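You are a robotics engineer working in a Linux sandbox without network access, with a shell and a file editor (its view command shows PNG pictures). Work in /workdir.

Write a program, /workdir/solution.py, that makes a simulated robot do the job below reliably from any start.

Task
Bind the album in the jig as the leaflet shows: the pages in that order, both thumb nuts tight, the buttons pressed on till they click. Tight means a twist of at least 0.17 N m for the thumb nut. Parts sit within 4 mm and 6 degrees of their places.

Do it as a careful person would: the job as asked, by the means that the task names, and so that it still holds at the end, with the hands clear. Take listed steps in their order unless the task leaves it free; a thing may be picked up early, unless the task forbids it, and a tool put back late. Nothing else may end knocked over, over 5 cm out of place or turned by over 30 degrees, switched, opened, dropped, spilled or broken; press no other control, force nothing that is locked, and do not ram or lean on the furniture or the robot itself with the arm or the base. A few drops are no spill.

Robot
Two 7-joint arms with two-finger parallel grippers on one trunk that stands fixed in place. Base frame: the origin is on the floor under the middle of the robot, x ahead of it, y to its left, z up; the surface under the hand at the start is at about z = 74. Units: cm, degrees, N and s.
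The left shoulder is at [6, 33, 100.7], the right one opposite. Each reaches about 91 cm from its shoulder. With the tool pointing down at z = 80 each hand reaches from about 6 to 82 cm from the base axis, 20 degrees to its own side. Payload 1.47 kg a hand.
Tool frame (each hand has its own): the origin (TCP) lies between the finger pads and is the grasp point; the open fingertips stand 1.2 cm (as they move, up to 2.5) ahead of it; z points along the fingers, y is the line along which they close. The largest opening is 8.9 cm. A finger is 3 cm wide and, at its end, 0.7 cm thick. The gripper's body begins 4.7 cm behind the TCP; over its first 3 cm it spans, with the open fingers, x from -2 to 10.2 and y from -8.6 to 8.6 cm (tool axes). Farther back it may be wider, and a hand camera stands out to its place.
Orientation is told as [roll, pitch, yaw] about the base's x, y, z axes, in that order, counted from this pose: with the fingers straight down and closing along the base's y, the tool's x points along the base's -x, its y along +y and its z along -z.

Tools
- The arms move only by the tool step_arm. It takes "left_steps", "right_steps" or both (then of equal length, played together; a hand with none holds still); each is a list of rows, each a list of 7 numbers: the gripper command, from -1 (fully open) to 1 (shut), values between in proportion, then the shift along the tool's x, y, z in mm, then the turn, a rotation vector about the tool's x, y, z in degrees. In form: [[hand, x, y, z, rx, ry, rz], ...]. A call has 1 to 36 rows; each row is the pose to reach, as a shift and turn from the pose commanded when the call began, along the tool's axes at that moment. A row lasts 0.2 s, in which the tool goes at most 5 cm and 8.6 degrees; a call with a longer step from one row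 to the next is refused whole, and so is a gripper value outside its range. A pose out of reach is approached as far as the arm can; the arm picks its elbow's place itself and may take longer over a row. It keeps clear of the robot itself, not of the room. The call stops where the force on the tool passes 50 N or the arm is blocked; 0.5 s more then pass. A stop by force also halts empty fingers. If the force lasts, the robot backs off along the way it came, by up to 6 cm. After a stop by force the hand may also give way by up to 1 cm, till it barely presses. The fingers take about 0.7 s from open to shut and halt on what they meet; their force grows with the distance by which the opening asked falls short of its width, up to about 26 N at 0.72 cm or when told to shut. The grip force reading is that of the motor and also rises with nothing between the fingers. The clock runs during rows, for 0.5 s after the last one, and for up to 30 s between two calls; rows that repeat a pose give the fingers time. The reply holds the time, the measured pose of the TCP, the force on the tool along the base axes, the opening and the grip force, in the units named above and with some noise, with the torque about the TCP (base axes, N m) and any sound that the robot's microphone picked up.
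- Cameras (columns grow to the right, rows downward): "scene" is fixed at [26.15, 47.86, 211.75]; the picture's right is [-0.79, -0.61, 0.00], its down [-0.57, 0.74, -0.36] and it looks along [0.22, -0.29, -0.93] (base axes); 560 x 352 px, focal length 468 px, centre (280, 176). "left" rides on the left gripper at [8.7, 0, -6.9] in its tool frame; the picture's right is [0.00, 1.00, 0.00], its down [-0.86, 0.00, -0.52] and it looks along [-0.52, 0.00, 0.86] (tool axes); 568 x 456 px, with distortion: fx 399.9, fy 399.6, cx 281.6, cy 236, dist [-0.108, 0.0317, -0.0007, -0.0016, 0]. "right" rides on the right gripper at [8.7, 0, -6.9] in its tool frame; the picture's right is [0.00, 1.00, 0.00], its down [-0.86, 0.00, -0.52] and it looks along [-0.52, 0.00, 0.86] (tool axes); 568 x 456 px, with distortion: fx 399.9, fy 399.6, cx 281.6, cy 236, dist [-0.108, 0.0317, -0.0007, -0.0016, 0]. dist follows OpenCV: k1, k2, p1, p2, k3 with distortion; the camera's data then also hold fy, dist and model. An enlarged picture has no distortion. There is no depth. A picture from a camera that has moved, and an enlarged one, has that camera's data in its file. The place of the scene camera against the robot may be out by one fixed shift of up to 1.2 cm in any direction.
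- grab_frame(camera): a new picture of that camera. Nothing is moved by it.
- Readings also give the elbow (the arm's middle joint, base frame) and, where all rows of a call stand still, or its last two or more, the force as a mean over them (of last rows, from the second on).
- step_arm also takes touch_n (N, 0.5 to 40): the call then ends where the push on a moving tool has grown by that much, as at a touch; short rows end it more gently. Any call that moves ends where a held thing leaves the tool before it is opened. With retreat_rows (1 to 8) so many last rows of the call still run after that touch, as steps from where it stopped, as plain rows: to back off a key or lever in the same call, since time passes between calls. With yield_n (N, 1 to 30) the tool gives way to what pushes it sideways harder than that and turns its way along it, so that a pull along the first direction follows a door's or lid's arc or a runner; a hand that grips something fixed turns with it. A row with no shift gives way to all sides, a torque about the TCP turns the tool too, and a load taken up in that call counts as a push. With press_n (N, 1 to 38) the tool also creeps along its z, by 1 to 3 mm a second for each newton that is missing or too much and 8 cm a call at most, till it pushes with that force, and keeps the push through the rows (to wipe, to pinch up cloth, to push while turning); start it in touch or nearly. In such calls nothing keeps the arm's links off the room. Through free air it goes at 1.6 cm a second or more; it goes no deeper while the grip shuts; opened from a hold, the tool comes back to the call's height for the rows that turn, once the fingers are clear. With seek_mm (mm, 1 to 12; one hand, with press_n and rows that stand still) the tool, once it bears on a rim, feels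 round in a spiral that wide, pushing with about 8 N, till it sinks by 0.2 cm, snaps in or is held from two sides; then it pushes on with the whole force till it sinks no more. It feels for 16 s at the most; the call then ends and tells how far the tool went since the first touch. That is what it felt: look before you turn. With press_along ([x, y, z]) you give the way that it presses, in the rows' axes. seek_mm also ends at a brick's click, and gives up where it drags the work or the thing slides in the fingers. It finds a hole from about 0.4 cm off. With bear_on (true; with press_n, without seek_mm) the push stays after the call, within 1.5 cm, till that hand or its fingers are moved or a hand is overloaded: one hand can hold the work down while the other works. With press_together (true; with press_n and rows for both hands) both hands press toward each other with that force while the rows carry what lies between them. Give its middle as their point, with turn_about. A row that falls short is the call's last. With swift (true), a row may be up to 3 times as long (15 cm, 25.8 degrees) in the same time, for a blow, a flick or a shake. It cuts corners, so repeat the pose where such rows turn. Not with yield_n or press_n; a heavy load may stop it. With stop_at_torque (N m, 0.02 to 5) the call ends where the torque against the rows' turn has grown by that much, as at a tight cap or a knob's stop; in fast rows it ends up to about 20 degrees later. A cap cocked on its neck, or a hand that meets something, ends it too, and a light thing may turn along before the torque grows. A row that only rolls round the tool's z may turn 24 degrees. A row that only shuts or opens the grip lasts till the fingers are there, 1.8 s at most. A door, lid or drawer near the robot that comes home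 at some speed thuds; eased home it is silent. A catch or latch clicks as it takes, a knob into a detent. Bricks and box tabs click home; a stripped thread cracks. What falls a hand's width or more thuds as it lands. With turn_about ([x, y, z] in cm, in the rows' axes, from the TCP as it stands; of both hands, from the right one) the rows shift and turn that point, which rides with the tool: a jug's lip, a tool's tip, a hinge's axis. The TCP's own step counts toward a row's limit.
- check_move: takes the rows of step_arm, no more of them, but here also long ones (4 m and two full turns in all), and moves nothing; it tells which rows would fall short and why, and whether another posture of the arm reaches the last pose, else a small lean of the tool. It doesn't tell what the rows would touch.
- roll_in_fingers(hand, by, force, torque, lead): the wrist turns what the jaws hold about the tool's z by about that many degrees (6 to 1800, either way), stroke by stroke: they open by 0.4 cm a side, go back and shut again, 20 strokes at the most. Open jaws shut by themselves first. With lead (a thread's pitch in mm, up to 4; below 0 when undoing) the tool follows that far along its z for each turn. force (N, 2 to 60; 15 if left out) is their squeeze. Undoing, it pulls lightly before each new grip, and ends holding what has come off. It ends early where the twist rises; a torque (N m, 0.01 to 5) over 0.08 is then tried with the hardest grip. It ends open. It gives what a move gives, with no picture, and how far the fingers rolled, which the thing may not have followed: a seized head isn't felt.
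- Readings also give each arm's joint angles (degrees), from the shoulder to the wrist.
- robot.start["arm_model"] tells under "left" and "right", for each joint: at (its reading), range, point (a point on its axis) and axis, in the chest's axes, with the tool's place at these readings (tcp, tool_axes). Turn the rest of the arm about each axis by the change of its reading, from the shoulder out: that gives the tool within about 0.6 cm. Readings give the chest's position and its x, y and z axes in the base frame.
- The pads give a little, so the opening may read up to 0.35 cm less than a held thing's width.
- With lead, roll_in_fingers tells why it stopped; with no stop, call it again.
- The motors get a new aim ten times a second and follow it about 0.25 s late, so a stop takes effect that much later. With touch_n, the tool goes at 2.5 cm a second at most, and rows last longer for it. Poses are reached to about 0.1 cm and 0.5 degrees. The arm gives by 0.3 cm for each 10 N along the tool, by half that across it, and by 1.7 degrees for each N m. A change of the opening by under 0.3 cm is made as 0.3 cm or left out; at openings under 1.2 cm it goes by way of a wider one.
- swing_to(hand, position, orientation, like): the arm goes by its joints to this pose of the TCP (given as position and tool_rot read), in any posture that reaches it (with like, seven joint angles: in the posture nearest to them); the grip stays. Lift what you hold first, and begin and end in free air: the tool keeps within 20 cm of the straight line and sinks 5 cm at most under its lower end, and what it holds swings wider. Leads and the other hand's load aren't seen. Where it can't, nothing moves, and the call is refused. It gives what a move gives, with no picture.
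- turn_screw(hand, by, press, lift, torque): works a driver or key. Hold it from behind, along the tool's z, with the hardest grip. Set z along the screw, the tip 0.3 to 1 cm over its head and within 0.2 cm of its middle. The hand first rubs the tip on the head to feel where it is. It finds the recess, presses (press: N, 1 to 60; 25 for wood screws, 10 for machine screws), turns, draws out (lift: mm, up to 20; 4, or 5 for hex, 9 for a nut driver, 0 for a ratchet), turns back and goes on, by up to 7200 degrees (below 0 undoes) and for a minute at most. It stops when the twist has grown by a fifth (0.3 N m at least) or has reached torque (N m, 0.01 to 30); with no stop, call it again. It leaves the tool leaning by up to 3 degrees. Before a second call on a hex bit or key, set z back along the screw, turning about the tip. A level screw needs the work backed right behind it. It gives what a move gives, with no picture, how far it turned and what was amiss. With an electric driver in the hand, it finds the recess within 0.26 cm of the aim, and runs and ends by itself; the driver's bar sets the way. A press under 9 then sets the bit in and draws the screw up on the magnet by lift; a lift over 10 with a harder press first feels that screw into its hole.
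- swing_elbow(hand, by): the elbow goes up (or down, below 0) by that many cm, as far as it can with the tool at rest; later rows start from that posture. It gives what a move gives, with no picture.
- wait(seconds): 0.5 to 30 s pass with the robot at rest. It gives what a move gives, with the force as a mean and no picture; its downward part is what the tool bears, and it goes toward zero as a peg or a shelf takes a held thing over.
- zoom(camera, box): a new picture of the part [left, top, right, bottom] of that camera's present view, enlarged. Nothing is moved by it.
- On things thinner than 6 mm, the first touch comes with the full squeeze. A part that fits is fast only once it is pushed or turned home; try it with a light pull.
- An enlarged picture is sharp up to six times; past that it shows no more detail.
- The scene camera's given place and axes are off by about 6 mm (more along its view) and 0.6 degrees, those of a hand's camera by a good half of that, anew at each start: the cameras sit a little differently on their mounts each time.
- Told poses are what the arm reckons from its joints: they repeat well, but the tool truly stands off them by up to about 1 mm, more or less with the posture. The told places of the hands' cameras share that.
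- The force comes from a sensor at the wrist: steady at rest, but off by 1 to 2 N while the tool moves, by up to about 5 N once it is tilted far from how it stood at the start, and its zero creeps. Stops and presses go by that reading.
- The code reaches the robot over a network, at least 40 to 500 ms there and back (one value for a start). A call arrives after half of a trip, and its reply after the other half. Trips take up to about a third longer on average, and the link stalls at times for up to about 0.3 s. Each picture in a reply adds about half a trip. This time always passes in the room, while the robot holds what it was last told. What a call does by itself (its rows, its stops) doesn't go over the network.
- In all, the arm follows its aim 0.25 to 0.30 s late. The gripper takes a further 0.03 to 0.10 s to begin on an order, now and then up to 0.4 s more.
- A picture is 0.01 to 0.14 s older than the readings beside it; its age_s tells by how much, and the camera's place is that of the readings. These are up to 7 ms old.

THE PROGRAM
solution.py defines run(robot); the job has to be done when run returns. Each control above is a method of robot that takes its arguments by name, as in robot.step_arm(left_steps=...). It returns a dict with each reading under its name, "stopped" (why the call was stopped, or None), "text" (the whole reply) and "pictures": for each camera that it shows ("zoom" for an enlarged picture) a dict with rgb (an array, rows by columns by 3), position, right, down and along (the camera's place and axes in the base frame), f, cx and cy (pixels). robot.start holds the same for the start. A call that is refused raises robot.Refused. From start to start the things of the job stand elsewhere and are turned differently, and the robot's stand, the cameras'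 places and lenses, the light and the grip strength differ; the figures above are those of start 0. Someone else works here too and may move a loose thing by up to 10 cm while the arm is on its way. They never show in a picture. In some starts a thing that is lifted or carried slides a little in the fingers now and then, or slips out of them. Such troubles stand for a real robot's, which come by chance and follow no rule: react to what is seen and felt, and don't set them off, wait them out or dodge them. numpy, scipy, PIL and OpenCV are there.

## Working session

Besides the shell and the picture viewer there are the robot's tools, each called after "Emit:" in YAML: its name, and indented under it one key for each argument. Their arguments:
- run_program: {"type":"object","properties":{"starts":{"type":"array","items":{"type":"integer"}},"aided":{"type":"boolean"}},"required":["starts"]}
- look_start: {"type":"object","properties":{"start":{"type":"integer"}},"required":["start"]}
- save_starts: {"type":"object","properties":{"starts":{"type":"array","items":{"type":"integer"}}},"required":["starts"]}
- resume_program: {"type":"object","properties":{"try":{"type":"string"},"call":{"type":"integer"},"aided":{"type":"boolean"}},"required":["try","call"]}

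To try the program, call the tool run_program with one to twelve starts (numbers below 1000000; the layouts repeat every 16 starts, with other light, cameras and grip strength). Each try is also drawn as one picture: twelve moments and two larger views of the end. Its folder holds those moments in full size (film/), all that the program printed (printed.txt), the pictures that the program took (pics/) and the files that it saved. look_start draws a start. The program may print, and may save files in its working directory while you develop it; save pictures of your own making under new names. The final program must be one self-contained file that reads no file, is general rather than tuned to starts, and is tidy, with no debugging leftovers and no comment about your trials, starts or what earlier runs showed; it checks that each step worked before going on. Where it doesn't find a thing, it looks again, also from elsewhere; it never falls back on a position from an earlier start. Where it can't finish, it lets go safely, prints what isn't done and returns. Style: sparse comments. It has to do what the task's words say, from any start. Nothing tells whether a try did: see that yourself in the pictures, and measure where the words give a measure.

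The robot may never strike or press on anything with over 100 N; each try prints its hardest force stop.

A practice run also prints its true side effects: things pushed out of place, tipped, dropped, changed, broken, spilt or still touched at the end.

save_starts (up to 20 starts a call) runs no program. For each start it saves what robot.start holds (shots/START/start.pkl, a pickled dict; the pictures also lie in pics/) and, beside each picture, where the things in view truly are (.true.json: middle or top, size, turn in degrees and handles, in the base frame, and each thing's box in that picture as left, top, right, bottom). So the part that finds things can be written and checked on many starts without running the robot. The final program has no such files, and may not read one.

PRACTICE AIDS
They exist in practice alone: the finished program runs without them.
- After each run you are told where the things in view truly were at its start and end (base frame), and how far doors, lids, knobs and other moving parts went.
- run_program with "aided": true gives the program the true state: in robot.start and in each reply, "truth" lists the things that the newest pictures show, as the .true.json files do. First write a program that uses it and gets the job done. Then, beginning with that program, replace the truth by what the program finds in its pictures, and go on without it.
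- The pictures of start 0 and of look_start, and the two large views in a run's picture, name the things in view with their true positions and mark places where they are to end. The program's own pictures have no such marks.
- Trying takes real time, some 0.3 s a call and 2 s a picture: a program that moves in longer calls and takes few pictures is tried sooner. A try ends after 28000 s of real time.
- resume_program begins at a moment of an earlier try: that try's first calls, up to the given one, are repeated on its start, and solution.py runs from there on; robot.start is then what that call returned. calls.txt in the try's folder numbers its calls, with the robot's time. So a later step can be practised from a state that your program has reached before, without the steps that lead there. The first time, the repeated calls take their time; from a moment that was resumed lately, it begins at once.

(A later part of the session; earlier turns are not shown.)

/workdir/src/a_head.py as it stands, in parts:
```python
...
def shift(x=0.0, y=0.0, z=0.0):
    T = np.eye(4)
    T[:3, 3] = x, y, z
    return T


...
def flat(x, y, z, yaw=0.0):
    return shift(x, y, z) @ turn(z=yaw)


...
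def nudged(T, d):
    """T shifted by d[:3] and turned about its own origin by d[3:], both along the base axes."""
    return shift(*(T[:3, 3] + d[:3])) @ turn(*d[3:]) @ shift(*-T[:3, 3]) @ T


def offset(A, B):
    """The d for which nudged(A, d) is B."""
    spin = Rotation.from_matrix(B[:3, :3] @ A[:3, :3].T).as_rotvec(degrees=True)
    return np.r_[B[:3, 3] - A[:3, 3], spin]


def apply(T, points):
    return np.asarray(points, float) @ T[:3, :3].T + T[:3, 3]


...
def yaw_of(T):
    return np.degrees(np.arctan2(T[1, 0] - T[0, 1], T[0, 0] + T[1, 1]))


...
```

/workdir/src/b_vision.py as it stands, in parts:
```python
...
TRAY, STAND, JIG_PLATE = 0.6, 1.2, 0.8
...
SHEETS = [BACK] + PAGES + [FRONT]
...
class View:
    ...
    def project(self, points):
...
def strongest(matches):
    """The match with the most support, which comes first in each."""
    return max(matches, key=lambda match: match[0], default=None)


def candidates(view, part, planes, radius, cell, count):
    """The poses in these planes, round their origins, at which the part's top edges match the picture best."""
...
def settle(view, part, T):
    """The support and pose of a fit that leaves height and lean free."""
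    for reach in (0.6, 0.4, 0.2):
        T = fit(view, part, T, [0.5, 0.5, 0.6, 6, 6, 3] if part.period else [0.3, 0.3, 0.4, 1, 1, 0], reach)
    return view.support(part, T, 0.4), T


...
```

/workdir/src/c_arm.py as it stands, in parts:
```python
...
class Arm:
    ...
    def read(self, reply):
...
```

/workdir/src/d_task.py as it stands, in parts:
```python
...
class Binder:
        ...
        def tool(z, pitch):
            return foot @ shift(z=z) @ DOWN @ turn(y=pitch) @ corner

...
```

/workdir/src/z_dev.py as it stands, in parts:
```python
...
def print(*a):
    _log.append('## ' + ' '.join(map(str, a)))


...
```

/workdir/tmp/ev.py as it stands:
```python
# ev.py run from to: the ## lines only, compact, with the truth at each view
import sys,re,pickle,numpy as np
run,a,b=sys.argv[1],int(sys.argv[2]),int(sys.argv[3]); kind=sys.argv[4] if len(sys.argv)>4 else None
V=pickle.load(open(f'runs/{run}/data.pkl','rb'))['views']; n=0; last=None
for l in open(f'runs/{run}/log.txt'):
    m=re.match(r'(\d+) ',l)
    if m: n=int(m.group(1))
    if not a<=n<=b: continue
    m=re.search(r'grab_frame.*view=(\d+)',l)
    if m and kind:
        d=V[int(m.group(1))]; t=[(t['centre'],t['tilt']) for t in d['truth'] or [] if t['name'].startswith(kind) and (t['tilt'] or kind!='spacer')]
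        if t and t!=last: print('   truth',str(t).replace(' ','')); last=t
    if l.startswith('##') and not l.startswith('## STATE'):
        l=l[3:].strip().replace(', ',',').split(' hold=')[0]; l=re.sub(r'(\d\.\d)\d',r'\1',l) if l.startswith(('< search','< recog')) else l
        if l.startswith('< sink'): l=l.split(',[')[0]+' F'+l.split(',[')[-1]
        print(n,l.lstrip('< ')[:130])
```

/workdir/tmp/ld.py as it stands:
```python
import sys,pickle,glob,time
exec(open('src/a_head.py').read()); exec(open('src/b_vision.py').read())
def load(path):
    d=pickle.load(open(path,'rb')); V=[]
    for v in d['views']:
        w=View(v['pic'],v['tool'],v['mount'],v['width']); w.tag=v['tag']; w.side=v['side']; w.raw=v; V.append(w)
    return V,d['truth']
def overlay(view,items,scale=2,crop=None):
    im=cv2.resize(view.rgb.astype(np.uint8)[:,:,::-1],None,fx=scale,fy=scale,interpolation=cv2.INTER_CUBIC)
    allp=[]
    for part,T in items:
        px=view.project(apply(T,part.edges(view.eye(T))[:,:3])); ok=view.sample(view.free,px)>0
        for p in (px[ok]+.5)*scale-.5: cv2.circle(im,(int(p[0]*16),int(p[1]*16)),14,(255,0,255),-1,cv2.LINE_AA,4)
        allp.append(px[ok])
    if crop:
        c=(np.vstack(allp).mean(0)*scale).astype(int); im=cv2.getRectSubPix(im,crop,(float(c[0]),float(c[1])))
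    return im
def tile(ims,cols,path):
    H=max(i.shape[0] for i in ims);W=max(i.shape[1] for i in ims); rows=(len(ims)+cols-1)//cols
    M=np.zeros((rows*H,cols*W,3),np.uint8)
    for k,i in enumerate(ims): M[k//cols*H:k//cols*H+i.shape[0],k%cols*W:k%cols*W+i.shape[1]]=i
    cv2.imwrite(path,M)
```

Emit:
run_program:
  starts: [112,114,115,118,122,160,162,165,166,170,171,174]
  aided: true

```text
start 112: the program ran to its end; ended at 2372 s after 850 calls; force stops 0; side effects: none; picture: runs/036_start112/film.png
truly, at the start (base frame, cm): binding jig middle [63.3, 12.7, 74.7], turned -4.0 degrees; brown back cover middle [66.0, 47.2, 77.8], turned -90.0 degrees; spacer strip middle [54.4, 32.8, 75.5], turned 0.0 degrees; yellow album page middle [55.4, -17.8, 75.1], turned -90.0 degrees; spacer strip middle [60.2, 32.8, 75.5], turned 0.0 degrees; teal album page middle [55.4, 47.2, 75.1], turned -90.0 degrees; spacer strip middle [66.0, 32.8, 75.5], turned 0.0 degrees; red album page middle [76.6, 47.2, 75.1], turned -90.0 degrees; spacer strip middle [71.8, 32.8, 75.5], turned 0.0 degrees; blue album page middle [76.6, -17.8, 75.1], turned -90.0 degrees; spacer strip middle [77.6, 32.8, 75.5], turned 0.0 degrees; purple front cover middle [66.0, -17.8, 75.1], turned -90.0 degrees; thumb nut middle [55.3, -6.9, 75.2], turned -176.0 degrees; thumb nut middle [73.5, -7.2, 75.2], turned 88.0 degrees; pink snap button middle [72.0, -3.5, 75.6], turned 90.0 degrees; green snap button middle [67.0, -3.5, 75.6], turned 90.0 degrees
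truly, at the end (base frame, cm): binding jig middle [63.3, 12.7, 74.7], turned -4.0 degrees; brown back cover middle [63.3, 12.8, 78.0], turned -4.0 degrees; yellow album page middle [63.2, 12.8, 76.4], turned -5.0 degrees; teal album page middle [63.2, 12.8, 77.3], turned -4.0 degrees; red album page middle [63.2, 12.8, 78.2], turned -4.0 degrees; blue album page middle [63.3, 12.8, 79.2], turned -4.0 degrees; purple front cover middle [63.3, 12.9, 80.2], turned -4.0 degrees; thumb nut middle [57.7, 16.3, 80.7], turned 45.0 degrees; thumb nut middle [57.2, 10.3, 80.7], turned 136.0 degrees; pink snap button middle [68.0, 15.5, 80.5], turned -2.0 degrees; green snap button middle [67.8, 12.5, 80.5], turned 57.0 degrees; orange snap button middle [67.6, 9.6, 80.5], turned 6.0 degrees; yellow t-shirt middle [62.3, -39.0, 77.2], its own corners (two of the hem, then the upper outer ends) [[54.4, -39.5, 74.1], [61.6, -38.7, 74.1], [67.3, -48.9, 74.1], [56.8, -31.4, 74.1]], the middle of its top edge [70.7, -41.3, 74.5], 21% lying open; spacer tray middle [66.0, 41.0, 74.6], turned -90.0 degrees; album tray middle [66.0, -13.0, 74.6], turned -90.0 degrees; orange napkin middle [64.4, 70.0, 76.6], its own corners [[62.0, 76.9, 75.8], [49.6, 65.6, 74.0], [74.3, 65.0, 79.3], [73.2, 72.8, 74.0]], 29% lying open
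calls 850 real 4620 s | sim 2371.9 8blue:fit_part@241 10purple:fit_part@298 11thumb:fit_part@336 11thumb:play@338 11thumb:fit_part@381 11thumb:fit_part@412 12thumb:play@445 12thumb:approach@456 12thumb:approach@472 12thumb:approach@487 12thumb:approach@552 12thumb:approach@567 12thumb:approach@627 12thumb:fit_part@653 12thumb:fit_part@685 13orange:fit_part@730 13orange:play@732 14green:play@765 14green:arrive@782 15pink:fit_part@811 15pink:play@813

start 114: the program ran to its end; ended at 1791 s after 613 calls; force stops 0; side effects: none; picture: runs/036_start114/film.png
truly, at the start (base frame, cm): binding jig middle [57.2, -0.8, 74.7], turned -87.0 degrees; brown back cover middle [66.0, 32.2, 77.8], turned -90.0 degrees; spacer strip middle [54.4, 17.8, 75.5], turned 0.0 degrees; yellow album page middle [54.4, -34.1, 75.1], turned -92.0 degrees; spacer strip middle [60.2, 17.8, 75.5], turned 0.0 degrees; teal album page middle [55.4, 32.2, 75.1], turned -90.0 degrees; spacer strip middle [66.0, 17.8, 75.5], turned 0.0 degrees; red album page middle [76.6, 32.2, 75.1], turned -90.0 degrees; spacer strip middle [71.8, 17.8, 75.5], turned 0.0 degrees; blue album page middle [75.6, -34.8, 75.1], turned -92.0 degrees; spacer strip middle [77.6, 17.8, 75.5], turned 0.0 degrees; purple front cover middle [65.0, -34.4, 75.1], turned -92.0 degrees; thumb nut middle [54.2, -14.2, 74.6], turned -144.0 degrees; thumb nut middle [71.6, -13.8, 74.6], turned 178.0 degrees; pink snap button middle [71.5, -20.3, 75.6], turned 88.0 degrees; green snap button middle [66.5, -20.2, 75.6], turned 88.0 degrees
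truly, at the end (base frame, cm): binding jig middle [57.2, -0.8, 74.7], turned -87.0 degrees; brown back cover middle [57.2, -0.8, 78.0], turned -88.0 degrees; yellow album page middle [57.3, -0.8, 76.3], turned -87.0 degrees; spacer strip middle [57.1, 5.1, 78.4], turned 93.0 degrees; teal album page middle [57.2, -0.7, 77.3], turned -88.0 degrees; spacer strip middle [57.0, 5.2, 77.4], turned 92.0 degrees; red album page middle [57.3, -0.7, 78.2], turned -88.0 degrees; spacer strip middle [57.0, 5.2, 75.5], turned 92.0 degrees; blue album page middle [57.3, -0.8, 79.2], turned -87.0 degrees; spacer strip middle [57.0, 5.1, 76.5], turned 92.0 degrees; purple front cover middle [57.3, -0.7, 80.2], turned -88.0 degrees; thumb nut middle [60.0, 5.2, 80.7], turned 166.0 degrees; thumb nut middle [54.0, 5.0, 80.7], turned -169.0 degrees; pink snap button middle [60.5, -5.1, 80.5], turned -154.0 degrees; green snap button middle [57.5, -5.2, 80.5], turned 13.0 degrees; orange snap button middle [54.5, -5.3, 80.5], turned 50.0 degrees
calls 613 real 3603 s | sim 1790.7 6red:play@176 8blue:play@229 11thumb:play@307 12thumb:fit_part@341 12thumb:play@343 12thumb:fit_part@374 13orange:play@427 14green:fit_part@458 14green:play@460 14green:fit_part@485 14green:fit_part@517 15pink:play@552 15pink:take@561 15pink:fit_part@588

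start 115: the program ran to its end; ended at 1540 s after 614 calls; force stops 0; side effects: none; picture: runs/036_start115/film.png
truly, at the start (base frame, cm): binding jig middle [65.1, 8.3, 74.7], turned 84.0 degrees; brown back cover middle [61.0, 42.2, 77.8], turned -90.0 degrees; spacer strip middle [49.4, 27.8, 75.5], turned 0.0 degrees; yellow album page middle [50.4, -22.8, 75.1], turned -90.0 degrees; spacer strip middle [55.2, 27.8, 75.5], turned 0.0 degrees; teal album page middle [50.4, 42.2, 75.1], turned -90.0 degrees; spacer strip middle [61.0, 27.8, 75.5], turned 0.0 degrees; red album page middle [71.6, 42.2, 75.1], turned -90.0 degrees; spacer strip middle [66.8, 27.8, 75.5], turned 0.0 degrees; blue album page middle [71.6, -22.8, 75.1], turned -90.0 degrees; spacer strip middle [72.6, 27.8, 75.5], turned 0.0 degrees; purple front cover middle [61.0, -22.8, 75.1], turned -90.0 degrees; thumb nut middle [52.2, -6.1, 75.2], turned -139.0 degrees; thumb nut middle [57.3, -8.9, 75.2], turned 28.0 degrees; pink snap button middle [67.0, -8.5, 75.6], turned 90.0 degrees; green snap button middle [62.0, -8.5, 75.6], turned 90.0 degrees
truly, at the end (base frame, cm): binding jig middle [65.1, 8.3, 74.7], turned 85.0 degrees; brown back cover middle [65.0, 8.4, 78.0], turned 85.0 degrees; spacer strip middle [64.5, 2.5, 79.3], turned 85.0 degrees; yellow album page middle [65.1, 8.4, 76.4], turned 85.0 degrees; teal album page middle [65.0, 8.5, 77.3], turned 85.0 degrees; red album page middle [65.0, 8.4, 78.2], turned 85.0 degrees; blue album page middle [64.9, 8.4, 79.2], turned 85.0 degrees; purple front cover middle [65.0, 8.4, 80.2], turned 85.0 degrees; thumb nut middle [61.5, 2.8, 80.7], turned 175.0 degrees; thumb nut middle [67.5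, 2.3, 80.7], turned -27.0 degrees; pink snap button middle [62.4, 13.2, 80.5], turned -73.0 degrees; green snap button middle [65.3, 12.9, 80.5], turned 71.0 degrees; orange snap button middle [68.3, 12.7, 80.5], turned -1.0 degrees; yellow t-shirt middle [57.3, -44.0, 77.2], its own corners (two of the hem, then the upper outer ends) [[49.4, -44.5, 74.1], [56.6, -43.7, 74.1], [62.3, -53.9, 74.1], [51.8, -36.4, 74.1]], the middle of its top edge [65.7, -46.3, 74.5], 21% lying open; spacer tray middle [61.0, 36.0, 74.6], turned -90.0 degrees; album tray middle [61.0, -17.9, 74.6], turned -90.0 degrees
calls 614 real 3231 s | sim 1540.4 2yellow:take@88 5spacer:check@169 8blue:fit_part@219 10purple:fit_part@274 11thumb:play@315 12thumb:play@346 12thumb:fit_part@357 13orange:fit_part@406 13orange:play@408 13orange:fit_part@436 13orange:arrive@453 14green:play@483 14green:fit_part@493 15pink:fit_part@525 15pink:play@545 15pink:fit_part@576

start 118: the program ran to its end; ended at 1655 s after 659 calls; force stops 0; side effects: none; picture: runs/036_start118/film.png
truly, at the start (base frame, cm): binding jig middle [64.6, 9.0, 74.7], turned 167.0 degrees; brown back cover middle [61.0, 42.2, 77.8], turned -90.0 degrees; spacer strip middle [49.4, 27.8, 75.5], turned 0.0 degrees; yellow album page middle [50.4, -22.8, 75.1], turned -90.0 degrees; spacer strip middle [55.2, 27.8, 75.5], turned 0.0 degrees; teal album page middle [50.4, 42.2, 75.1], turned -90.0 degrees; spacer strip middle [61.0, 27.8, 75.5], turned 0.0 degrees; red album page middle [71.6, 42.2, 75.1], turned -90.0 degrees; spacer strip middle [66.8, 27.8, 75.5], turned 0.0 degrees; blue album page middle [71.6, -22.8, 75.1], turned -90.0 degrees; spacer strip middle [72.6, 27.8, 75.5],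 turned 0.0 degrees; purple front cover middle [61.0, -22.8, 75.1], turned -90.0 degrees; thumb nut middle [55.1, -12.8, 75.2], turned 167.0 degrees; thumb nut middle [50.1, -4.0, 74.9], turned -155.0 degrees; pink snap button middle [67.0, -8.5, 75.6], turned 90.0 degrees; green snap button middle [62.0, -8.5, 75.6], turned 90.0 degrees
truly, at the end (base frame, cm): binding jig middle [64.6, 9.0, 74.7], turned 167.0 degrees; brown back cover middle [64.6, 9.1, 78.0], turned -13.0 degrees; teal album page middle [64.6, 9.1, 77.3], turned -13.0 degrees; blue album page middle [64.7, 9.1, 79.2], turned -12.0 degrees; purple front cover middle [64.7, 9.1, 80.2], turned -12.0 degrees; thumb nut middle [58.2, 7.4, 80.7], turned 131.0 degrees; thumb nut middle [59.5, 13.3, 80.7], turned -166.0 degrees; pink snap button middle [69.7, 11.1, 80.5], turned 2.0 degrees; green snap button middle [69.1, 8.2, 80.5], turned -126.0 degrees; orange snap button middle [68.5, 5.2, 80.5], turned 105.0 degrees; yellow t-shirt middle [57.3, -44.0, 77.2], its own corners (two of the hem, then the upper outer ends) [[49.4, -44.5, 74.1], [56.6, -43.7, 74.1], [62.3, -53.9, 74.1], [51.8, -36.4, 74.1]], the middle of its top edge [65.7, -46.3, 74.5], 21% lying open; spacer tray middle [61.2, 36.9, 74.6], turned -90.0 degrees; album tray middle [61.0, -18.0, 74.6], turned -90.0 degrees; orange napkin middle [59.4, 65.0, 76.6], its own corners [[57.0, 71.9, 75.8], [44.6, 60.6, 74.0], [69.3, 60.0, 79.3], [68.2, 67.8, 74.0]], 29% lying open
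calls 659 real 3600 s | sim 1654.9 3spacer:play@114 5spacer:play@170 5spacer:fit_part@190 8blue:fit_part@271 9spacer:play@312 9spacer:take@320 9spacer:take@328 9spacer:take@341 9spacer:fit_part@350 10purple:fit_part@380 10purple:play@382 12thumb:fit_part@438 13orange:fit_part@486 13orange:play@488 14green:play@525 14green:check@559 14green:look_at_load@570 15pink:fit_part@620

start 122: the program ran to its end; ended at 1157 s after 471 calls; force stops 0; side effects: none; picture: runs/036_start122/film.png
truly, at the start (base frame, cm): binding jig middle [52.9, 3.3, 74.7], turned 89.0 degrees; brown back cover middle [61.0, 37.2, 77.8], turned -90.0 degrees; spacer strip middle [49.4, 22.8, 75.5], turned 0.0 degrees; yellow album page middle [50.4, -27.8, 75.1], turned -90.0 degrees; spacer strip middle [55.2, 22.8, 75.5], turned 0.0 degrees; teal album page middle [50.4, 37.2, 75.1], turned -90.0 degrees; spacer strip middle [61.0, 22.8, 75.5], turned 0.0 degrees; red album page middle [71.6, 37.2, 75.1], turned -90.0 degrees; spacer strip middle [66.8, 22.8, 75.5], turned 0.0 degrees; blue album page middle [71.6, -27.8, 75.1], turned -90.0 degrees; spacer strip middle [72.6, 22.8, 75.5], turned 0.0 degrees; purple front cover middle [61.0, -27.8, 75.1], turned -90.0 degrees; thumb nut middle [48.2, -17.7, 75.2], turned -11.0 degrees; thumb nut middle [48.0, -9.1, 74.9], turned -111.0 degrees; pink snap button middle [67.0, -13.5, 75.6], turned 90.0 degrees; green snap button middle [62.0, -13.5, 75.6], turned 90.0 degrees
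truly, at the end (base frame, cm): binding jig middle [52.9, 3.3, 74.7], turned 89.0 degrees; brown back cover middle [52.9, 3.3, 78.0], turned 89.0 degrees; spacer strip middle [52.8, -2.6, 79.3], turned -91.0 degrees; yellow album page middle [52.9, 3.3, 76.4], turned 89.0 degrees; teal album page middle [52.9, 3.2, 77.3], turned 89.0 degrees; red album page middle [52.9, 3.3, 78.2], turned 89.0 degrees; blue album page middle [52.8, 3.3, 79.2], turned 89.0 degrees; purple front cover middle [52.9, 3.2, 80.2], turned 89.0 degrees; thumb nut middle [55.8, -2.7, 80.7], turned 63.0 degrees; thumb nut middle [49.3, -3.1, 81.3], turned -52.0 degrees; pink snap button middle [67.0, -13.5, 75.6], turned 90.0 degrees; green snap button middle [62.0, -13.5, 75.6], turned 90.0 degrees; orange snap button middle [72.0, -13.5, 75.6], turned 90.0 degrees; yellow t-shirt middle [57.3, -49.0, 77.2], its own corners (two of the hem, then the upper outer ends) [[49.4, -49.5, 74.1], [56.6, -48.7, 74.1], [62.3, -58.9, 74.1], [51.8, -41.4, 74.1]], the middle of its top edge [65.7, -51.3, 74.5], 21% lying open; spacer tray middle [61.0, 31.0, 74.6], turned -90.0 degrees; album tray middle [61.0, -23.0, 74.6], turned -90.0 degrees
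calls 471 real 2404 s | sim 1156.8 6red:play@173 6red:play@183 11thumb:play@291 11thumb:fit_part@303 12thumb:fit_part@338 12thumb:play@353 12thumb:take@372 12thumb:approach@391 12thumb:approach@410 12thumb:search@469 ## Stopped: the thumb nut was not found. Not fitted: thumb nut, orange button, green button, pink button.

start 160: the program ran to its end; ended at 1619 s after 635 calls; force stops 0; side effects: none; picture: runs/036_start160/film.png
truly, at the start (base frame, cm): binding jig middle [63.3, 12.7, 74.7], turned -4.0 degrees; brown back cover middle [66.0, 47.2, 77.8], turned -90.0 degrees; spacer strip middle [54.4, 32.8, 75.5], turned 0.0 degrees; yellow album page middle [55.4, -17.8, 75.1], turned -90.0 degrees; spacer strip middle [60.2, 32.8, 75.5], turned 0.0 degrees; teal album page middle [55.4, 47.2, 75.1], turned -90.0 degrees; spacer strip middle [66.0, 32.8, 75.5], turned 0.0 degrees; red album page middle [76.6, 47.2, 75.1], turned -90.0 degrees; spacer strip middle [71.8, 32.8, 75.5], turned 0.0 degrees; blue album page middle [76.6, -17.8, 75.1], turned -90.0 degrees; spacer strip middle [77.6, 32.8, 75.5], turned 0.0 degrees; purple front cover middle [66.0, -17.8, 75.1], turned -90.0 degrees; thumb nut middle [55.3, -6.9, 75.2], turned -176.0 degrees; thumb nut middle [73.5, -7.2, 75.2], turned 88.0 degrees; pink snap button middle [72.0, -3.5, 75.6], turned 90.0 degrees; green snap button middle [67.0, -3.5, 75.6], turned 90.0 degrees
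truly, at the end (base frame, cm): binding jig middle [63.3, 12.7, 74.7], turned -4.0 degrees; brown back cover middle [63.2, 12.8, 78.0], turned -4.0 degrees; yellow album page middle [63.2, 12.7, 76.4], turned -4.0 degrees; teal album page middle [63.1, 12.8, 77.3], turned -4.0 degrees; red album page middle [63.2, 12.8, 78.2], turned -4.0 degrees; blue album page middle [63.2, 12.8, 79.2], turned -4.0 degrees; purple front cover middle [63.2, 12.8, 80.2], turned -5.0 degrees; thumb nut middle [57.5, 16.2, 80.7], turned -178.0 degrees; thumb nut middle [57.1, 10.2, 80.7], turned 96.0 degrees; pink snap button middle [67.9, 15.4, 80.5], turned -5.0 degrees; green snap button middle [67.7, 12.4, 80.5], turned -26.0 degrees; orange snap button middle [67.5, 9.4, 80.5], turned -83.0 degrees; yellow t-shirt middle [62.3, -39.0, 77.2], its own corners (two of the hem, then the upper outer ends) [[54.4, -39.5, 74.1], [61.6, -38.7, 74.1], [67.3, -48.9, 74.1], [56.8, -31.4, 74.1]], the middle of its top edge [70.7, -41.3, 74.5], 21% lying open; spacer tray middle [66.0, 41.0, 74.6], turned -90.0 degrees; album tray middle [66.0, -13.0, 74.6], turned -90.0 degrees; orange napkin middle [64.4, 70.0, 76.6], its own corners [[62.0, 76.9, 75.8], [49.6, 65.6, 74.0], [74.3, 65.0, 79.3], [73.2, 72.8, 74.0]], 29% lying open
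calls 635 real 3395 s | sim 1618.7 2yellow:play@86 4teal:play@161 8blue:fit_part@250 8blue:take@268 10purple:fit_part@320 10purple:play@337 11thumb:fit_part@369 11thumb:play@384 13orange:fit_part@457 13orange:play@477 14green:play@504 14green:fit_part@581 15pink:fit_part@609

start 162: the program ran to its end; ended at 1592 s after 594 calls; force stops 0; side effects: none; picture: runs/036_start162/film.png
truly, at the start (base frame, cm): binding jig middle [57.2, -0.8, 74.7], turned -87.0 degrees; brown back cover middle [66.0, 32.2, 77.8], turned -90.0 degrees; spacer strip middle [54.4, 17.8, 75.5], turned 0.0 degrees; yellow album page middle [54.4, -34.1, 75.1], turned -92.0 degrees; spacer strip middle [60.2, 17.8, 75.5], turned 0.0 degrees; teal album page middle [55.4, 32.2, 75.1], turned -90.0 degrees; spacer strip middle [66.0, 17.8, 75.5], turned 0.0 degrees; red album page middle [76.6, 32.2, 75.1], turned -90.0 degrees; spacer strip middle [71.8, 17.8, 75.5], turned 0.0 degrees; blue album page middle [75.6, -34.8, 75.1], turned -92.0 degrees; spacer strip middle [77.6, 17.8, 75.5], turned 0.0 degrees; purple front cover middle [65.0, -34.4, 75.1], turned -92.0 degrees; thumb nut middle [54.2, -14.2, 74.6], turned -144.0 degrees; thumb nut middle [71.6, -13.8, 74.6], turned 178.0 degrees; pink snap button middle [71.5, -20.3, 75.6], turned 88.0 degrees; green snap button middle [66.5, -20.2, 75.6], turned 88.0 degrees
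truly, at the end (base frame, cm): binding jig middle [57.2, -0.8, 74.7], turned -87.0 degrees; brown back cover middle [57.3, -0.8, 78.0], turned -87.0 degrees; spacer strip middle [57.0, 5.1, 79.3], turned 93.0 degrees; yellow album page middle [57.2, -0.7, 76.4], turned -87.0 degrees; spacer strip middle [57.0, 5.1, 78.4], turned 93.0 degrees; teal album page middle [57.2, -0.7, 77.3], turned -87.0 degrees; spacer strip middle [57.0, 5.2, 77.4], turned 93.0 degrees; red album page middle [57.2, -0.8, 78.2], turned -87.0 degrees; spacer strip middle [57.0, 5.1, 76.5], turned 93.0 degrees; blue album page middle [57.3, -0.8, 79.2], turned -87.0 degrees; spacer strip middle [56.9, 5.1, 75.5], turned 93.0 degrees; purple front cover middle [57.3, -0.8, 80.2], turned -87.0 degrees; thumb nut middle [59.9, 5.3, 80.7], turned -39.0 degrees; thumb nut middle [53.9, 5.0, 80.7], turned 139.0 degrees; pink snap button middle [60.5, -5.1, 80.5], turned 76.0 degrees; green snap button middle [57.5, -5.3, 80.5], turned 74.0 degrees
calls 594 real 3381 s | sim 1591.8 3spacer:play@116 5spacer:play@167 6red:play@196 8blue:play@246 10purple:approach@341 10purple:approach@347 10purple:approach@353 10purple:approach@359 10purple:approach@365 12thumb:fit_part@419 13orange:play@468 13orange:fit_part@496

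start 165: the program ran to its end; ended at 220 s after 84 calls; force stops 0; side effects: none; picture: runs/036_start165/film.png
truly, at the start (base frame, cm): binding jig middle [59.0, 3.5, 74.7], turned -90.0 degrees; brown back cover middle [61.0, 37.2, 77.8], turned -90.0 degrees; spacer strip middle [49.4, 22.8, 75.5], turned 0.0 degrees; yellow album page middle [48.2, -28.1, 75.1], turned -93.0 degrees; spacer strip middle [55.2, 22.8, 75.5], turned 0.0 degrees; teal album page middle [50.4, 37.2, 75.1], turned -90.0 degrees; spacer strip middle [61.0, 22.8, 75.5], turned 0.0 degrees; red album page middle [71.6, 37.2, 75.1], turned -90.0 degrees; spacer strip middle [66.8, 22.8, 75.5], turned 0.0 degrees; blue album page middle [69.4, -29.3, 75.1], turned -93.0 degrees; spacer strip middle [72.6, 22.8, 75.5], turned 0.0 degrees; purple front cover middle [58.8, -28.7, 75.1], turned -93.0 degrees; thumb nut middle [65.1, -10.4, 74.9], turned 148.0 degrees; thumb nut middle [55.9, -9.8, 74.9], turned -81.0 degrees; pink snap button middle [65.6, -14.8, 75.6], turned 87.0 degrees; green snap button middle [60.6, -14.5, 75.6], turned 87.0 degrees
truly, at the end (base frame, cm): binding jig middle [59.0, 3.5, 74.7], turned -90.0 degrees; brown back cover middle [61.0, 37.2, 77.8], turned -90.0 degrees; spacer strip middle [49.4, 22.8, 75.5], turned 0.0 degrees; yellow album page middle [48.2, -28.1, 75.1], turned -93.0 degrees; spacer strip middle [55.2, 22.8, 75.5], turned 0.0 degrees; teal album page middle [50.4, 37.2, 75.1], turned -90.0 degrees; spacer strip middle [61.0, 22.8, 75.5], turned 0.0 degrees; red album page middle [71.6, 37.2, 75.1], turned -90.0 degrees; spacer strip middle [66.8, 22.8, 75.5], turned 0.0 degrees; blue album page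 middle [69.4, -29.3, 75.1], turned -93.0 degrees; spacer strip middle [72.6, 22.8, 75.5], turned 0.0 degrees; purple front cover middle [58.8, -28.7, 75.1], turned -93.0 degrees; thumb nut middle [65.1, -10.4, 74.9], turned 148.0 degrees; thumb nut middle [55.9, -9.8, 74.9], turned -81.0 degrees; pink snap button middle [65.6, -14.8, 75.6], turned 87.0 degrees; green snap button middle [60.6, -14.5, 75.6], turned 87.0 degrees
calls 84 real 557 s | sim 219.8 :calibrate@80 ## Stopped: the right camera could not be checked. Not fitted: brown back cover, spacer strip, yellow page, spacer strip, teal page, spacer strip, red page, spacer strip, blue page, spacer strip, purple front cover, thumb nut, thumb nut, orange button, green button, pink button.

start 166: the program ran to its end; ended at 2275 s after 798 calls; force stops 0; side effects: none; picture: runs/036_start166/film.png
truly, at the start (base frame, cm): binding jig middle [64.6, 9.0, 74.7], turned 167.0 degrees; brown back cover middle [61.0, 42.2, 77.8], turned -90.0 degrees; spacer strip middle [49.4, 27.8, 75.5], turned 0.0 degrees; yellow album page middle [50.4, -22.8, 75.1], turned -90.0 degrees; spacer strip middle [55.2, 27.8, 75.5], turned 0.0 degrees; teal album page middle [50.4, 42.2, 75.1], turned -90.0 degrees; spacer strip middle [61.0, 27.8, 75.5], turned 0.0 degrees; red album page middle [71.6, 42.2, 75.1], turned -90.0 degrees; spacer strip middle [66.8, 27.8, 75.5], turned 0.0 degrees; blue album page middle [71.6, -22.8, 75.1], turned -90.0 degrees; spacer strip middle [72.6, 27.8, 75.5], turned 0.0 degrees; purple front cover middle [61.0, -22.8, 75.1], turned -90.0 degrees; thumb nut middle [55.1, -12.8, 75.2], turned 167.0 degrees; thumb nut middle [50.1, -4.0, 74.9], turned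 -155.0 degrees; pink snap button middle [67.0, -8.5, 75.6], turned 90.0 degrees; green snap button middle [62.0, -8.5, 75.6], turned 90.0 degrees
truly, at the end (base frame, cm): binding jig middle [64.6, 9.0, 74.7], turned 167.0 degrees; brown back cover middle [64.6, 9.1, 78.0], turned -12.0 degrees; spacer strip middle [58.8, 10.3, 79.3], turned -13.0 degrees; yellow album page middle [64.6, 9.1, 76.4], turned -12.0 degrees; spacer strip middle [58.8, 10.3, 78.4], turned -12.0 degrees; teal album page middle [64.6, 9.0, 77.3], turned -12.0 degrees; spacer strip middle [58.9, 10.3, 77.4], turned -12.0 degrees; red album page middle [64.6, 9.1, 78.2], turned -12.0 degrees; spacer strip middle [58.9, 10.3, 75.5], turned -12.0 degrees; blue album page middle [64.6, 9.1, 79.2], turned -12.0 degrees; spacer strip middle [58.8, 10.3, 76.5], turned -12.0 degrees; purple front cover middle [64.6, 9.2, 80.2], turned -12.0 degrees; thumb nut middle [58.2, 7.4, 80.7], turned 115.0 degrees; pink snap button middle [67.0, -8.5, 75.6], turned 90.0 degrees; green snap button middle [62.0, -8.5, 75.6], turned 90.0 degrees; orange snap button middle [72.0, -8.5, 75.6], turned 90.0 degrees
calls 798 real 4610 s | sim 2274.4 8blue:fit_part@202 10purple:fit_part@257 11thumb:play@294 11thumb:fit_part@326 12thumb:fit_part@358 12thumb:play@360 12thumb:approach@422 12thumb:approach@430 12thumb:play@451 12thumb:approach@512 12thumb:approach@526 12thumb:approach@585 12thumb:approach@593 12thumb:approach@654 12thumb:search@715 12thumb:approach@726 12thumb:approach@785 12thumb:approach@794 12thumb:install@794 ## Stopped: the thumb nut could not be fitted. Not fitted: thumb nut, orange button, green button, pink button.

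start 170: the program ran to its end; ended at 1444 s after 550 calls; force stops 0; side effects: none; picture: runs/036_start170/film.png
truly, at the start (base frame, cm): binding jig middle [52.9, 3.3, 74.7], turned 89.0 degrees; brown back cover middle [61.0, 37.2, 77.8], turned -90.0 degrees; spacer strip middle [49.4, 22.8, 75.5], turned 0.0 degrees; yellow album page middle [50.4, -27.8, 75.1], turned -90.0 degrees; spacer strip middle [55.2, 22.8, 75.5], turned 0.0 degrees; teal album page middle [50.4, 37.2, 75.1], turned -90.0 degrees; spacer strip middle [61.0, 22.8, 75.5], turned 0.0 degrees; red album page middle [71.6, 37.2, 75.1], turned -90.0 degrees; spacer strip middle [66.8, 22.8, 75.5], turned 0.0 degrees; blue album page middle [71.6, -27.8, 75.1], turned -90.0 degrees; spacer strip middle [72.6, 22.8, 75.5], turned 0.0 degrees; purple front cover middle [61.0, -27.8, 75.1], turned -90.0 degrees; thumb nut middle [48.2, -17.7, 75.2], turned -11.0 degrees; thumb nut middle [48.0, -9.1, 74.9], turned -111.0 degrees; pink snap button middle [67.0, -13.5, 75.6], turned 90.0 degrees; green snap button middle [62.0, -13.5, 75.6], turned 90.0 degrees
truly, at the end (base frame, cm): binding jig middle [52.9, 3.3, 74.7], turned 89.0 degrees; brown back cover middle [52.9, 3.3, 78.0], turned 88.0 degrees; spacer strip middle [52.7, -2.6, 79.3], turned -92.0 degrees; yellow album page middle [52.8, 3.3, 76.4], turned 88.0 degrees; teal album page middle [52.9, 3.4, 77.3], turned 88.0 degrees; red album page middle [52.9, 3.3, 78.2], turned 88.0 degrees; blue album page middle [52.9, 3.4, 79.2], turned 88.0 degrees; spacer strip middle [52.8, -2.6, 76.5], turned 88.0 degrees; purple front cover middle [52.8, 3.4, 80.2], turned 88.0 degrees; thumb nut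 middle [55.7, -2.6, 80.7], turned -60.0 degrees; thumb nut middle [49.7, -2.5, 80.7], turned 143.0 degrees; pink snap button middle [50.0, 7.9, 80.5], turned -73.0 degrees; green snap button middle [53.0, 7.8, 80.5], turned 73.0 degrees; orange snap button middle [56.0, 7.8, 80.5], turned 58.0 degrees; yellow t-shirt middle [57.3, -49.0, 77.2], its own corners (two of the hem, then the upper outer ends) [[49.4, -49.5, 74.1], [56.6, -48.7, 74.1], [62.3, -58.9, 74.1], [51.8, -41.4, 74.1]], the middle of its top edge [65.7, -51.3, 74.5], 21% lying open; spacer tray middle [61.0, 31.0, 74.6], turned -90.0 degrees
calls 550 real 2989 s | sim 1443.9 8blue:play@211 10purple:play@275 12thumb:take@327 12thumb:fit_part@338 12thumb:play@340 12thumb:play@354 12thumb:fit_part@371 13orange:play@427 15pink:play@495 15pink:fit_part@514

start 171: the program ran to its end; ended at 1302 s after 492 calls; force stops 0; side effects: none; picture: runs/036_start171/film.png
truly, at the start (base frame, cm): binding jig middle [51.9, 7.7, 74.7], turned -18.0 degrees; brown back cover middle [61.0, 42.2, 77.8], turned -90.0 degrees; spacer strip middle [49.4, 27.8, 75.5], turned 0.0 degrees; yellow album page middle [50.4, -22.8, 75.1], turned -90.0 degrees; spacer strip middle [55.2, 27.8, 75.5], turned 0.0 degrees; teal album page middle [50.4, 42.2, 75.1], turned -90.0 degrees; spacer strip middle [61.0, 27.8, 75.5], turned 0.0 degrees; red album page middle [71.6, 42.2, 75.1], turned -90.0 degrees; spacer strip middle [66.8, 27.8, 75.5], turned 0.0 degrees; blue album page middle [71.6, -22.8, 75.1], turned -90.0 degrees; spacer strip middle [72.6, 27.8, 75.5], turned 0.0 degrees; purple front cover middle [61.0, -22.8, 75.1], turned -90.0 degrees; thumb nut middle [58.2, -10.2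, 75.2], turned 69.0 degrees; thumb nut middle [55.2, -4.0, 74.9], turned 12.0 degrees; pink snap button middle [67.0, -8.5, 75.6], turned 90.0 degrees; green snap button middle [62.0, -8.5, 75.6], turned 90.0 degrees
truly, at the end (base frame, cm): binding jig middle [51.9, 7.7, 74.7], turned -18.0 degrees; brown back cover middle [51.8, 7.8, 78.0], turned -18.0 degrees; yellow album page middle [51.8, 7.9, 76.3], turned -17.0 degrees; teal album page middle [51.8, 7.9, 77.3], turned -17.0 degrees; red album page middle [51.8, 7.9, 78.2], turned -18.0 degrees; blue album page middle [51.9, 7.9, 79.2], turned -18.0 degrees; purple front cover middle [51.9, 7.9, 80.2], turned -17.0 degrees; thumb nut middle [45.3, 6.7, 80.7], turned 21.0 degrees; thumb nut middle [47.1, 12.5, 80.7], turned -29.0 degrees; pink snap button middle [57.1, 9.5, 80.5], turned 157.0 degrees; green snap button middle [56.2, 6.6, 80.5], turned 147.0 degrees; orange snap button middle [55.3, 3.7, 80.5], turned 86.0 degrees; yellow t-shirt middle [57.3, -44.0, 77.2], its own corners (two of the hem, then the upper outer ends) [[49.4, -44.5, 74.1], [56.6, -43.7, 74.1], [62.3, -53.9, 74.1], [51.8, -36.4, 74.1]], the middle of its top edge [65.7, -46.3, 74.5], 21% lying open; spacer tray middle [61.0, 36.0, 74.6], turned -90.0 degrees; album tray middle [61.0, -18.0, 74.6], turned -90.0 degrees; orange napkin middle [59.4, 65.0, 76.6], its own corners [[57.0, 71.9, 75.8], [44.6, 60.6, 74.0], [69.3, 60.0, 79.3], [68.2, 67.8, 74.0]], 29% lying open
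calls 492 real 2738 s | sim 1301.5 11thumb:play@281 12thumb:fit_part@316 12thumb:play@318 12thumb:fit_part@331 13orange:play@381 13orange:fit_part@390 14green:play@422 15pink:play@463

start 174: the program ran to its end; ended at 1588 s after 543 calls; force stops 0; side effects: none; picture: runs/036_start174/film.png
truly, at the start (base frame, cm): binding jig middle [58.8, 5.6, 74.7], turned 174.0 degrees; brown back cover middle [65.1, 37.8, 77.8], turned -88.0 degrees; spacer strip middle [54.1, 22.9, 75.5], turned 2.0 degrees; yellow album page middle [55.4, -27.8, 75.1], turned -90.0 degrees; spacer strip middle [59.9, 23.1, 75.5], turned 2.0 degrees; teal album page middle [54.5, 37.3, 75.1], turned -88.0 degrees; spacer strip middle [65.7, 23.4, 75.5], turned 2.0 degrees; red album page middle [75.7, 38.2, 75.1], turned -88.0 degrees; spacer strip middle [71.5, 23.6, 75.5], turned 2.0 degrees; blue album page middle [76.6, -27.8, 75.1], turned -90.0 degrees; spacer strip middle [77.3, 23.9, 75.5], turned 2.0 degrees; purple front cover middle [66.0, -27.8, 75.1], turned -90.0 degrees; thumb nut middle [60.0, -14.0, 75.2], turned -14.0 degrees; thumb nut middle [53.0, -9.1, 74.9], turned 36.0 degrees; pink snap button middle [72.0, -13.5, 75.6], turned 90.0 degrees; green snap button middle [67.0, -13.5, 75.6], turned 90.0 degrees
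truly, at the end (base frame, cm): binding jig middle [58.8, 5.6, 74.7], turned 174.0 degrees; brown back cover middle [58.7, 5.6, 78.0], turned -7.0 degrees; yellow album page middle [58.8, 5.6, 76.3], turned -6.0 degrees; teal album page middle [58.8, 5.6, 77.3], turned -7.0 degrees; red album page middle [58.7, 5.7, 78.2], turned -7.0 degrees; blue album page middle [58.8, 5.6, 79.2], turned -7.0 degrees; purple front cover middle [58.8, 5.7, 80.2], turned -7.0 degrees; thumb nut middle [52.5, 3.3, 80.7], turned 160.0 degrees; thumb nut middle [53.2, 9.3, 80.7], turned 6.0 degrees; pink snap button middle [63.6, 8.1, 80.5], turned 151.0 degrees; green snap button middle [63.3, 5.2, 80.5], turned 158.0 degrees; orange snap button middle [62.9, 2.2, 80.5], turned 22.0 degrees; yellow t-shirt middle [62.3, -49.0, 77.2], its own corners (two of the hem, then the upper outer ends) [[54.4, -49.5, 74.1], [61.6, -48.7, 74.1], [67.3, -58.9, 74.1], [56.8, -41.4, 74.1]], the middle of its top edge [70.7, -51.3, 74.5], 21% lying open; spacer tray middle [65.3, 31.6, 74.6], turned -88.0 degrees; album tray middle [66.0, -22.9, 74.6], turned -90.0 degrees; orange napkin middle [64.4, 60.0, 76.6], its own corners [[62.0, 66.9, 75.8], [49.6, 55.6, 74.0], [74.3, 55.0, 79.3], [73.2, 62.8, 74.0]], 29% lying open
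calls 543 real 3528 s | sim 1587.6 1spacer:play@69 11thumb:play@276 11thumb:fit_part@303 12thumb:fit_part@344 12thumb:play@346 12thumb:fit_part@382 13orange:fit_part@435 13orange:play@437 13orange:take@445 13orange:take@453 13orange:fit_part@462 15pink:play@513
```

```bash
cd /workdir; cp tmp/final_035.py solution.py; python3 tmp/ev.py 036_start165 0 90; grep -n "grab_frame" runs/036_start165/log.txt | cut -c1-70; echo; python3 tmp/ev.py 036_start162 325 385
```

```text
0 MODE 1
15 survey jig:4 spacer:4 thumb:2 brown:1 yellow:1 teal:1 red:1 blue:1 purple:1 orange:1 green:1 pink:1
15 search (jig,None,(jig,<59.0 3.5 74.0 y89.8 t0.0>))
18 feel_table 73.98
18 > calibrate l
26 calibrate [-0.26,0.06,0.24,0.13,0.05,-0.01]
30 recognise (v6,jig,<58.9 3.6 73.9 y90.0 t0.0>,0.9)
30 find_jig <58.99 3.61 74.78 y90.0 t0.0>
30 > calibrate r
80 !! Stuck the right camera could not be checked in calibrate:1016 (calibrate)
80 Stopped: the right camera could not be checked. Not fitted: brown back cover,spacer strip,yellow page,spacer strip,teal page,space
10:6 grab_frame {'camera': 'right'} view=0
17:11 grab_frame {'camera': 'left'} view=1
23:15 grab_frame {'camera': 'left'} view=2
37:22 grab_frame {'camera': 'left'} view=3
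39:24 grab_frame {'camera': 'left'} view=4
41:26 grab_frame {'camera': 'left'} view=5
47:30 grab_frame {'camera': 'left'} view=6
57:35 grab_frame {'camera': 'right'} view=7
59:37 grab_frame {'camera': 'right'} view=8
61:39 grab_frame {'camera': 'right'} view=9
66:43 grab_frame {'camera': 'right'} view=10
68:45 grab_frame {'camera': 'right'} view=11
70:47 grab_frame {'camera': 'right'} view=12
75:51 grab_frame {'camera': 'right'} view=13
77:53 grab_frame {'camera': 'right'} view=14
79:55 grab_frame {'camera': 'right'} view=15
86:60 grab_frame {'camera': 'right'} view=16
88:62 grab_frame {'camera': 'right'} view=17
90:64 grab_frame {'camera': 'right'} view=18
95:68 grab_frame {'camera': 'right'} view=19
97:70 grab_frame {'camera': 'right'} view=20
99:72 grab_frame {'camera': 'right'} view=21
104:76 grab_frame {'camera': 'right'} view=22
106:78 grab_frame {'camera': 'right'} view=23
108:80 grab_frame {'camera': 'right'} view=24

337 search (purple,None,(purple,<64.9 -34.5 74.5 y-92.3 t0.0>))
339 recognise (v81,purple,<64.9 -34.5 74.5 y-92.2 t0.0>,0.9)
341 recognise (v82,purple,None,(0.9,<64.9 -34.5 74.5 y-92.3 t0.0>))
341 !! Amiss  in approach:1136 (take)
343 search (purple,<64.9 -34.5 74.5 y-92.2 t0.0>,(purple,<65.0 -34.4 74.5 y-92.3 t0.0>))
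345 recognise (v84,purple,<64.9 -34.4 74.5 y-92.3 t0.0>,0.9)
347 recognise (v85,purple,None,(0.9,<64.9 -34.5 74.5 y-92.3 t0.0>))
347 !! Amiss  in approach:1136 (take)
349 search (purple,<64.9 -34.4 74.5 y-92.3 t0.0>,(purple,<64.9 -34.4 74.5 y-92.4 t0.0>))
351 recognise (v87,purple,<65.0 -34.4 74.5 y-92.2 t0.0>,0.9)
353 recognise (v88,purple,None,(0.9,<65.0 -34.5 74.5 y-92.3 t0.0>))
353 !! Amiss  in approach:1136 (take)
355 search (purple,<65.0 -34.4 74.5 y-92.2 t0.0>,(purple,<64.9 -34.5 74.5 y-92.4 t0.0>))
357 recognise (v90,purple,<64.9 -34.4 74.5 y-92.2 t0.0>,0.9)
359 recognise (v91,purple,None,(0.9,<64.9 -34.5 74.5 y-92.3 t0.0>))
359 !! Amiss  in approach:1136 (take)
361 search (purple,<64.9 -34.4 74.5 y-92.2 t0.0>,(purple,<65.0 -34.4 74.5 y-92.3 t0.0>))
363 recognise (v93,purple,<64.9 -34.4 74.5 y-92.2 t0.0>,0.9)
365 recognise (v94,purple,None,(0.9,<65.0 -34.5 74.5 y-92.3 t0.0>))
365 !! Amiss  in approach:1136 (take)
367 search (purple,<64.9 -34.4 74.5 y-92.2 t0.0>,(purple,<65.0 -34.4 74.6 y-92.2 t0.8>))
369 recognise (v96,purple,<64.9 -34.4 74.5 y-92.3 t0.0>,0.9)
371 recognise (v97,purple,<65.0 -34.5 74.5 y-92.2 t0.0>,0.9)
372 sink (-0.00,to,0.00 F-0.7,0.1,0.7])
373 take (r,True,6.00,[0.03,0.0,-0.0,-0.1,-0.2,-0.04])
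376 fit v98 purple q=0.89 d=[-0.01,-0.02,-0.01,0.24,0.63,-0.09]
376 look_at_load [0.02,-0.02,-0.01,0.14,0.43,-0.13]
376 fit v98 posts q=0.78 d=[0.16,0.19,0.03,0.0,0.0,-0.49]
376 find_album [0.2,-0.15,0.03,0.0,-0.0,-0.49]
378 sink (0.54,to,0.60 F-1.2,0.4,0.3])
379 fit v99 purple q=0.78 d=[-0.06,-0.03,0.03,-1.05,0.43,-1.06]
379 look_at_load [-0.04,-0.05,0.02,-0.91,0.86,-1.18]
379 fit v99 posts q=0.77 d=[0.21,0.15,0.01,0.0,0.0,-0.64]
379 find_album [0.16,-0.2,0.01,0.0,-0.0,-0.64]
380 sink (0.42,to,-0.20 F-0.9,-0.1,1.2])
382 fit v100 purple q=0.89 d=[0.07,0.03,-0.03,0.93,-0.35,0.98]
382 look_at_load [0.02,-0.02,-0.01,0.02,0.51,-0.21]
382 fit v100 posts q=0.78 d=[0.2,0.11,0.0,0.0,0.0,-0.4]
382 find_album [0.12,-0.2,0.0,0.0,-0.0,-0.4]
383 sink (-0.07,to,-0.20 F-0.6,-0.2,2.6])
```

```bash
cd /workdir; cat > tmp/t47.py <<'E'
exec(open('tmp/ld.py').read())
import re
def calib(V,table,mount):
    marks = np.array([[x, y, 0.25] for x in (-7, 0, 7) for y in (-4.7, 4.7)])
    tr=[t for t in V[0].raw['truth'] if 'page' in t['name'] or 'front' in t['name']]
    t=min(tr,key=lambda t:np.hypot(*(np.array(t['centre'][:2])-V[0].tool[:2,3]))); part=[s for s in SHEETS if s.name.split()[0]==t['name'].split()[0]][0]
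    T=flat(*t['centre'][:2],table+TRAY,t['yaw']); pixels=[]; info=[]
    for v in V:
        planes=[shift(z=z)@T for z in (-0.6,-0.3,0,0.3,0.6)]
        rough=candidates(v,part,planes,4,part.cell,1) or [T]
        s,seen=strongest(settle(v,part,P) for P in rough); pixels.append(v.project(apply(seen,marks))); info.append((round(s,2),np.round(offset(T,seen),2).tolist())); v.seen=seen
    def misfit(p):
        for view in V: view.camera=view.tool@nudged(mount,p[:6])
        points=apply(flat(*p[6:8],table+TRAY,p[8]),marks)
        return np.r_[np.ravel([view.project(points)-seen for view,seen in zip(V,pixels)]),p[:6]/0.4]
    r=least_squares(misfit,np.r_[np.zeros(6),T[:2,3],yaw_of(T)])
    return part,info,r,T
if __name__=='__main__':
    V,_=load('runs/036_start165/data.pkl')
    for i in (3,7,10,13,16,19,22):
        part,info,r,T=calib(V[i:i+3],73.98,V[i].raw['mount'])
        print(i,part.name,info); print('    p',np.round(r.x[:6],2),'dT',np.round(r.x[6:]-[*T[:2,3],yaw_of(T)],2),'max px %.2f rms %.2f prior %.2f'%(np.abs(r.fun[:-6]).max(),r.fun[:-6].std(),np.abs(r.fun[-6:]).max()))
E
python3 tmp/t47.py; grep -h "## < calibrate" runs/03*/log.txt | python3 -c "
import sys,numpy as np
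a=np.array([eval(l[l.index('['):]) for l in sys.stdin]); print(len(a),a.std(0).round(2),np.abs(a).max(0))"
```

```text
3 teal page [(0.94, [-0.23, 0.24, 0.24, -0.04, -0.34, 0.03]), (0.95, [0.17, 0.11, 0.25, -0.44, 0.3, 0.01]), (0.94, [-0.14, -0.18, 0.25, -0.1, 0.13, -0.04])]
    p [-0.26  0.06  0.24  0.13  0.05 -0.01] dT [-0.06  0.05 -0.01] max px 0.62 rms 0.17 prior 0.66
7 yellow page [(0.95, [0.54, -0.02, -1.06, -0.1, 0.09, -0.53]), (0.86, [-0.33, -0.43, -0.87, -0.49, 5.35, -0.41]), (0.94, [-0.23, 0.44, -1.03, -0.1, -0.08, -0.66])]
    p [ 0.05 -0.43 -1.07 -0.13  0.83  0.1 ] dT [-0.03 -0.01 -0.67] max px 5.01 rms 1.65 prior 2.69
10 purple front cover [(0.88, [0.43, -0.12, -0.75, -3.6, 1.01, -0.85]), (0.93, [-0.29, -0.46, -1.04, 0.03, 0.07, -0.52]), (0.91, [-0.21, 0.47, -1.05, -0.31, -0.2, -0.65])]
    p [ 0.16 -0.6  -1.   -0.7   0.51  0.05] dT [-0.01 -0.08 -0.66] max px 4.62 rms 1.60 prior 2.51
13 blue page [(0.95, [0.5, -0.11, -1.04, -0.25, -0.07, -0.53]), (0.95, [-0.27, -0.47, -1.01, -0.08, 0.18, -0.58]), (0.94, [-0.21, 0.41, -1.03, -0.17, -0.25, -0.61])]
    p [ 0.3  -0.39 -1.02 -0.01  0.03  0.05] dT [-0.   -0.06 -0.61] max px 0.53 rms 0.22 prior 2.55
16 yellow page [(0.94, [0.54, -0.01, -1.05, -0.06, 0.08, -0.52]), (0.86, [-0.3, -0.42, -0.89, -0.29, 5.44, -0.5]), (0.94, [-0.2, 0.44, -1.05, -0.08, -0.07, -0.7])]
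    p [ 0.04 -0.43 -1.09 -0.13  0.83  0.05] dT [-0.01 -0.01 -0.64] max px 4.84 rms 1.64 prior 2.71
19 purple front cover [(0.88, [0.45, 0.05, -0.74, -3.5, 1.04, -0.8]), (0.93, [-0.3, -0.45, -1.05, 0.05, 0.08, -0.64]), (0.91, [-0.19, 0.46, -1.05, -0.36, -0.27, -0.6])]
    p [ 0.15 -0.6  -0.98 -0.66  0.4   0.08] dT [ 0.   -0.02 -0.67] max px 4.07 rms 1.39 prior 2.45
22 blue page [(0.95, [0.5, -0.08, -1.03, -0.16, -0.05, -0.57]), (0.95, [-0.3, -0.47, -1.05, -0.09, 0.24, -0.5]), (0.94, [-0.2, 0.42, -1.03, -0.21, -0.31, -0.63])]
    p [ 0.31 -0.39 -1.02 -0.01 -0.    0.05] dT [ 0.   -0.05 -0.6 ] max px 0.54 rms 0.21 prior 2.56
95 [0.26 0.23 0.39 0.15 0.13 0.04] [0.66 0.54 0.98 0.4  0.37 0.09]
```

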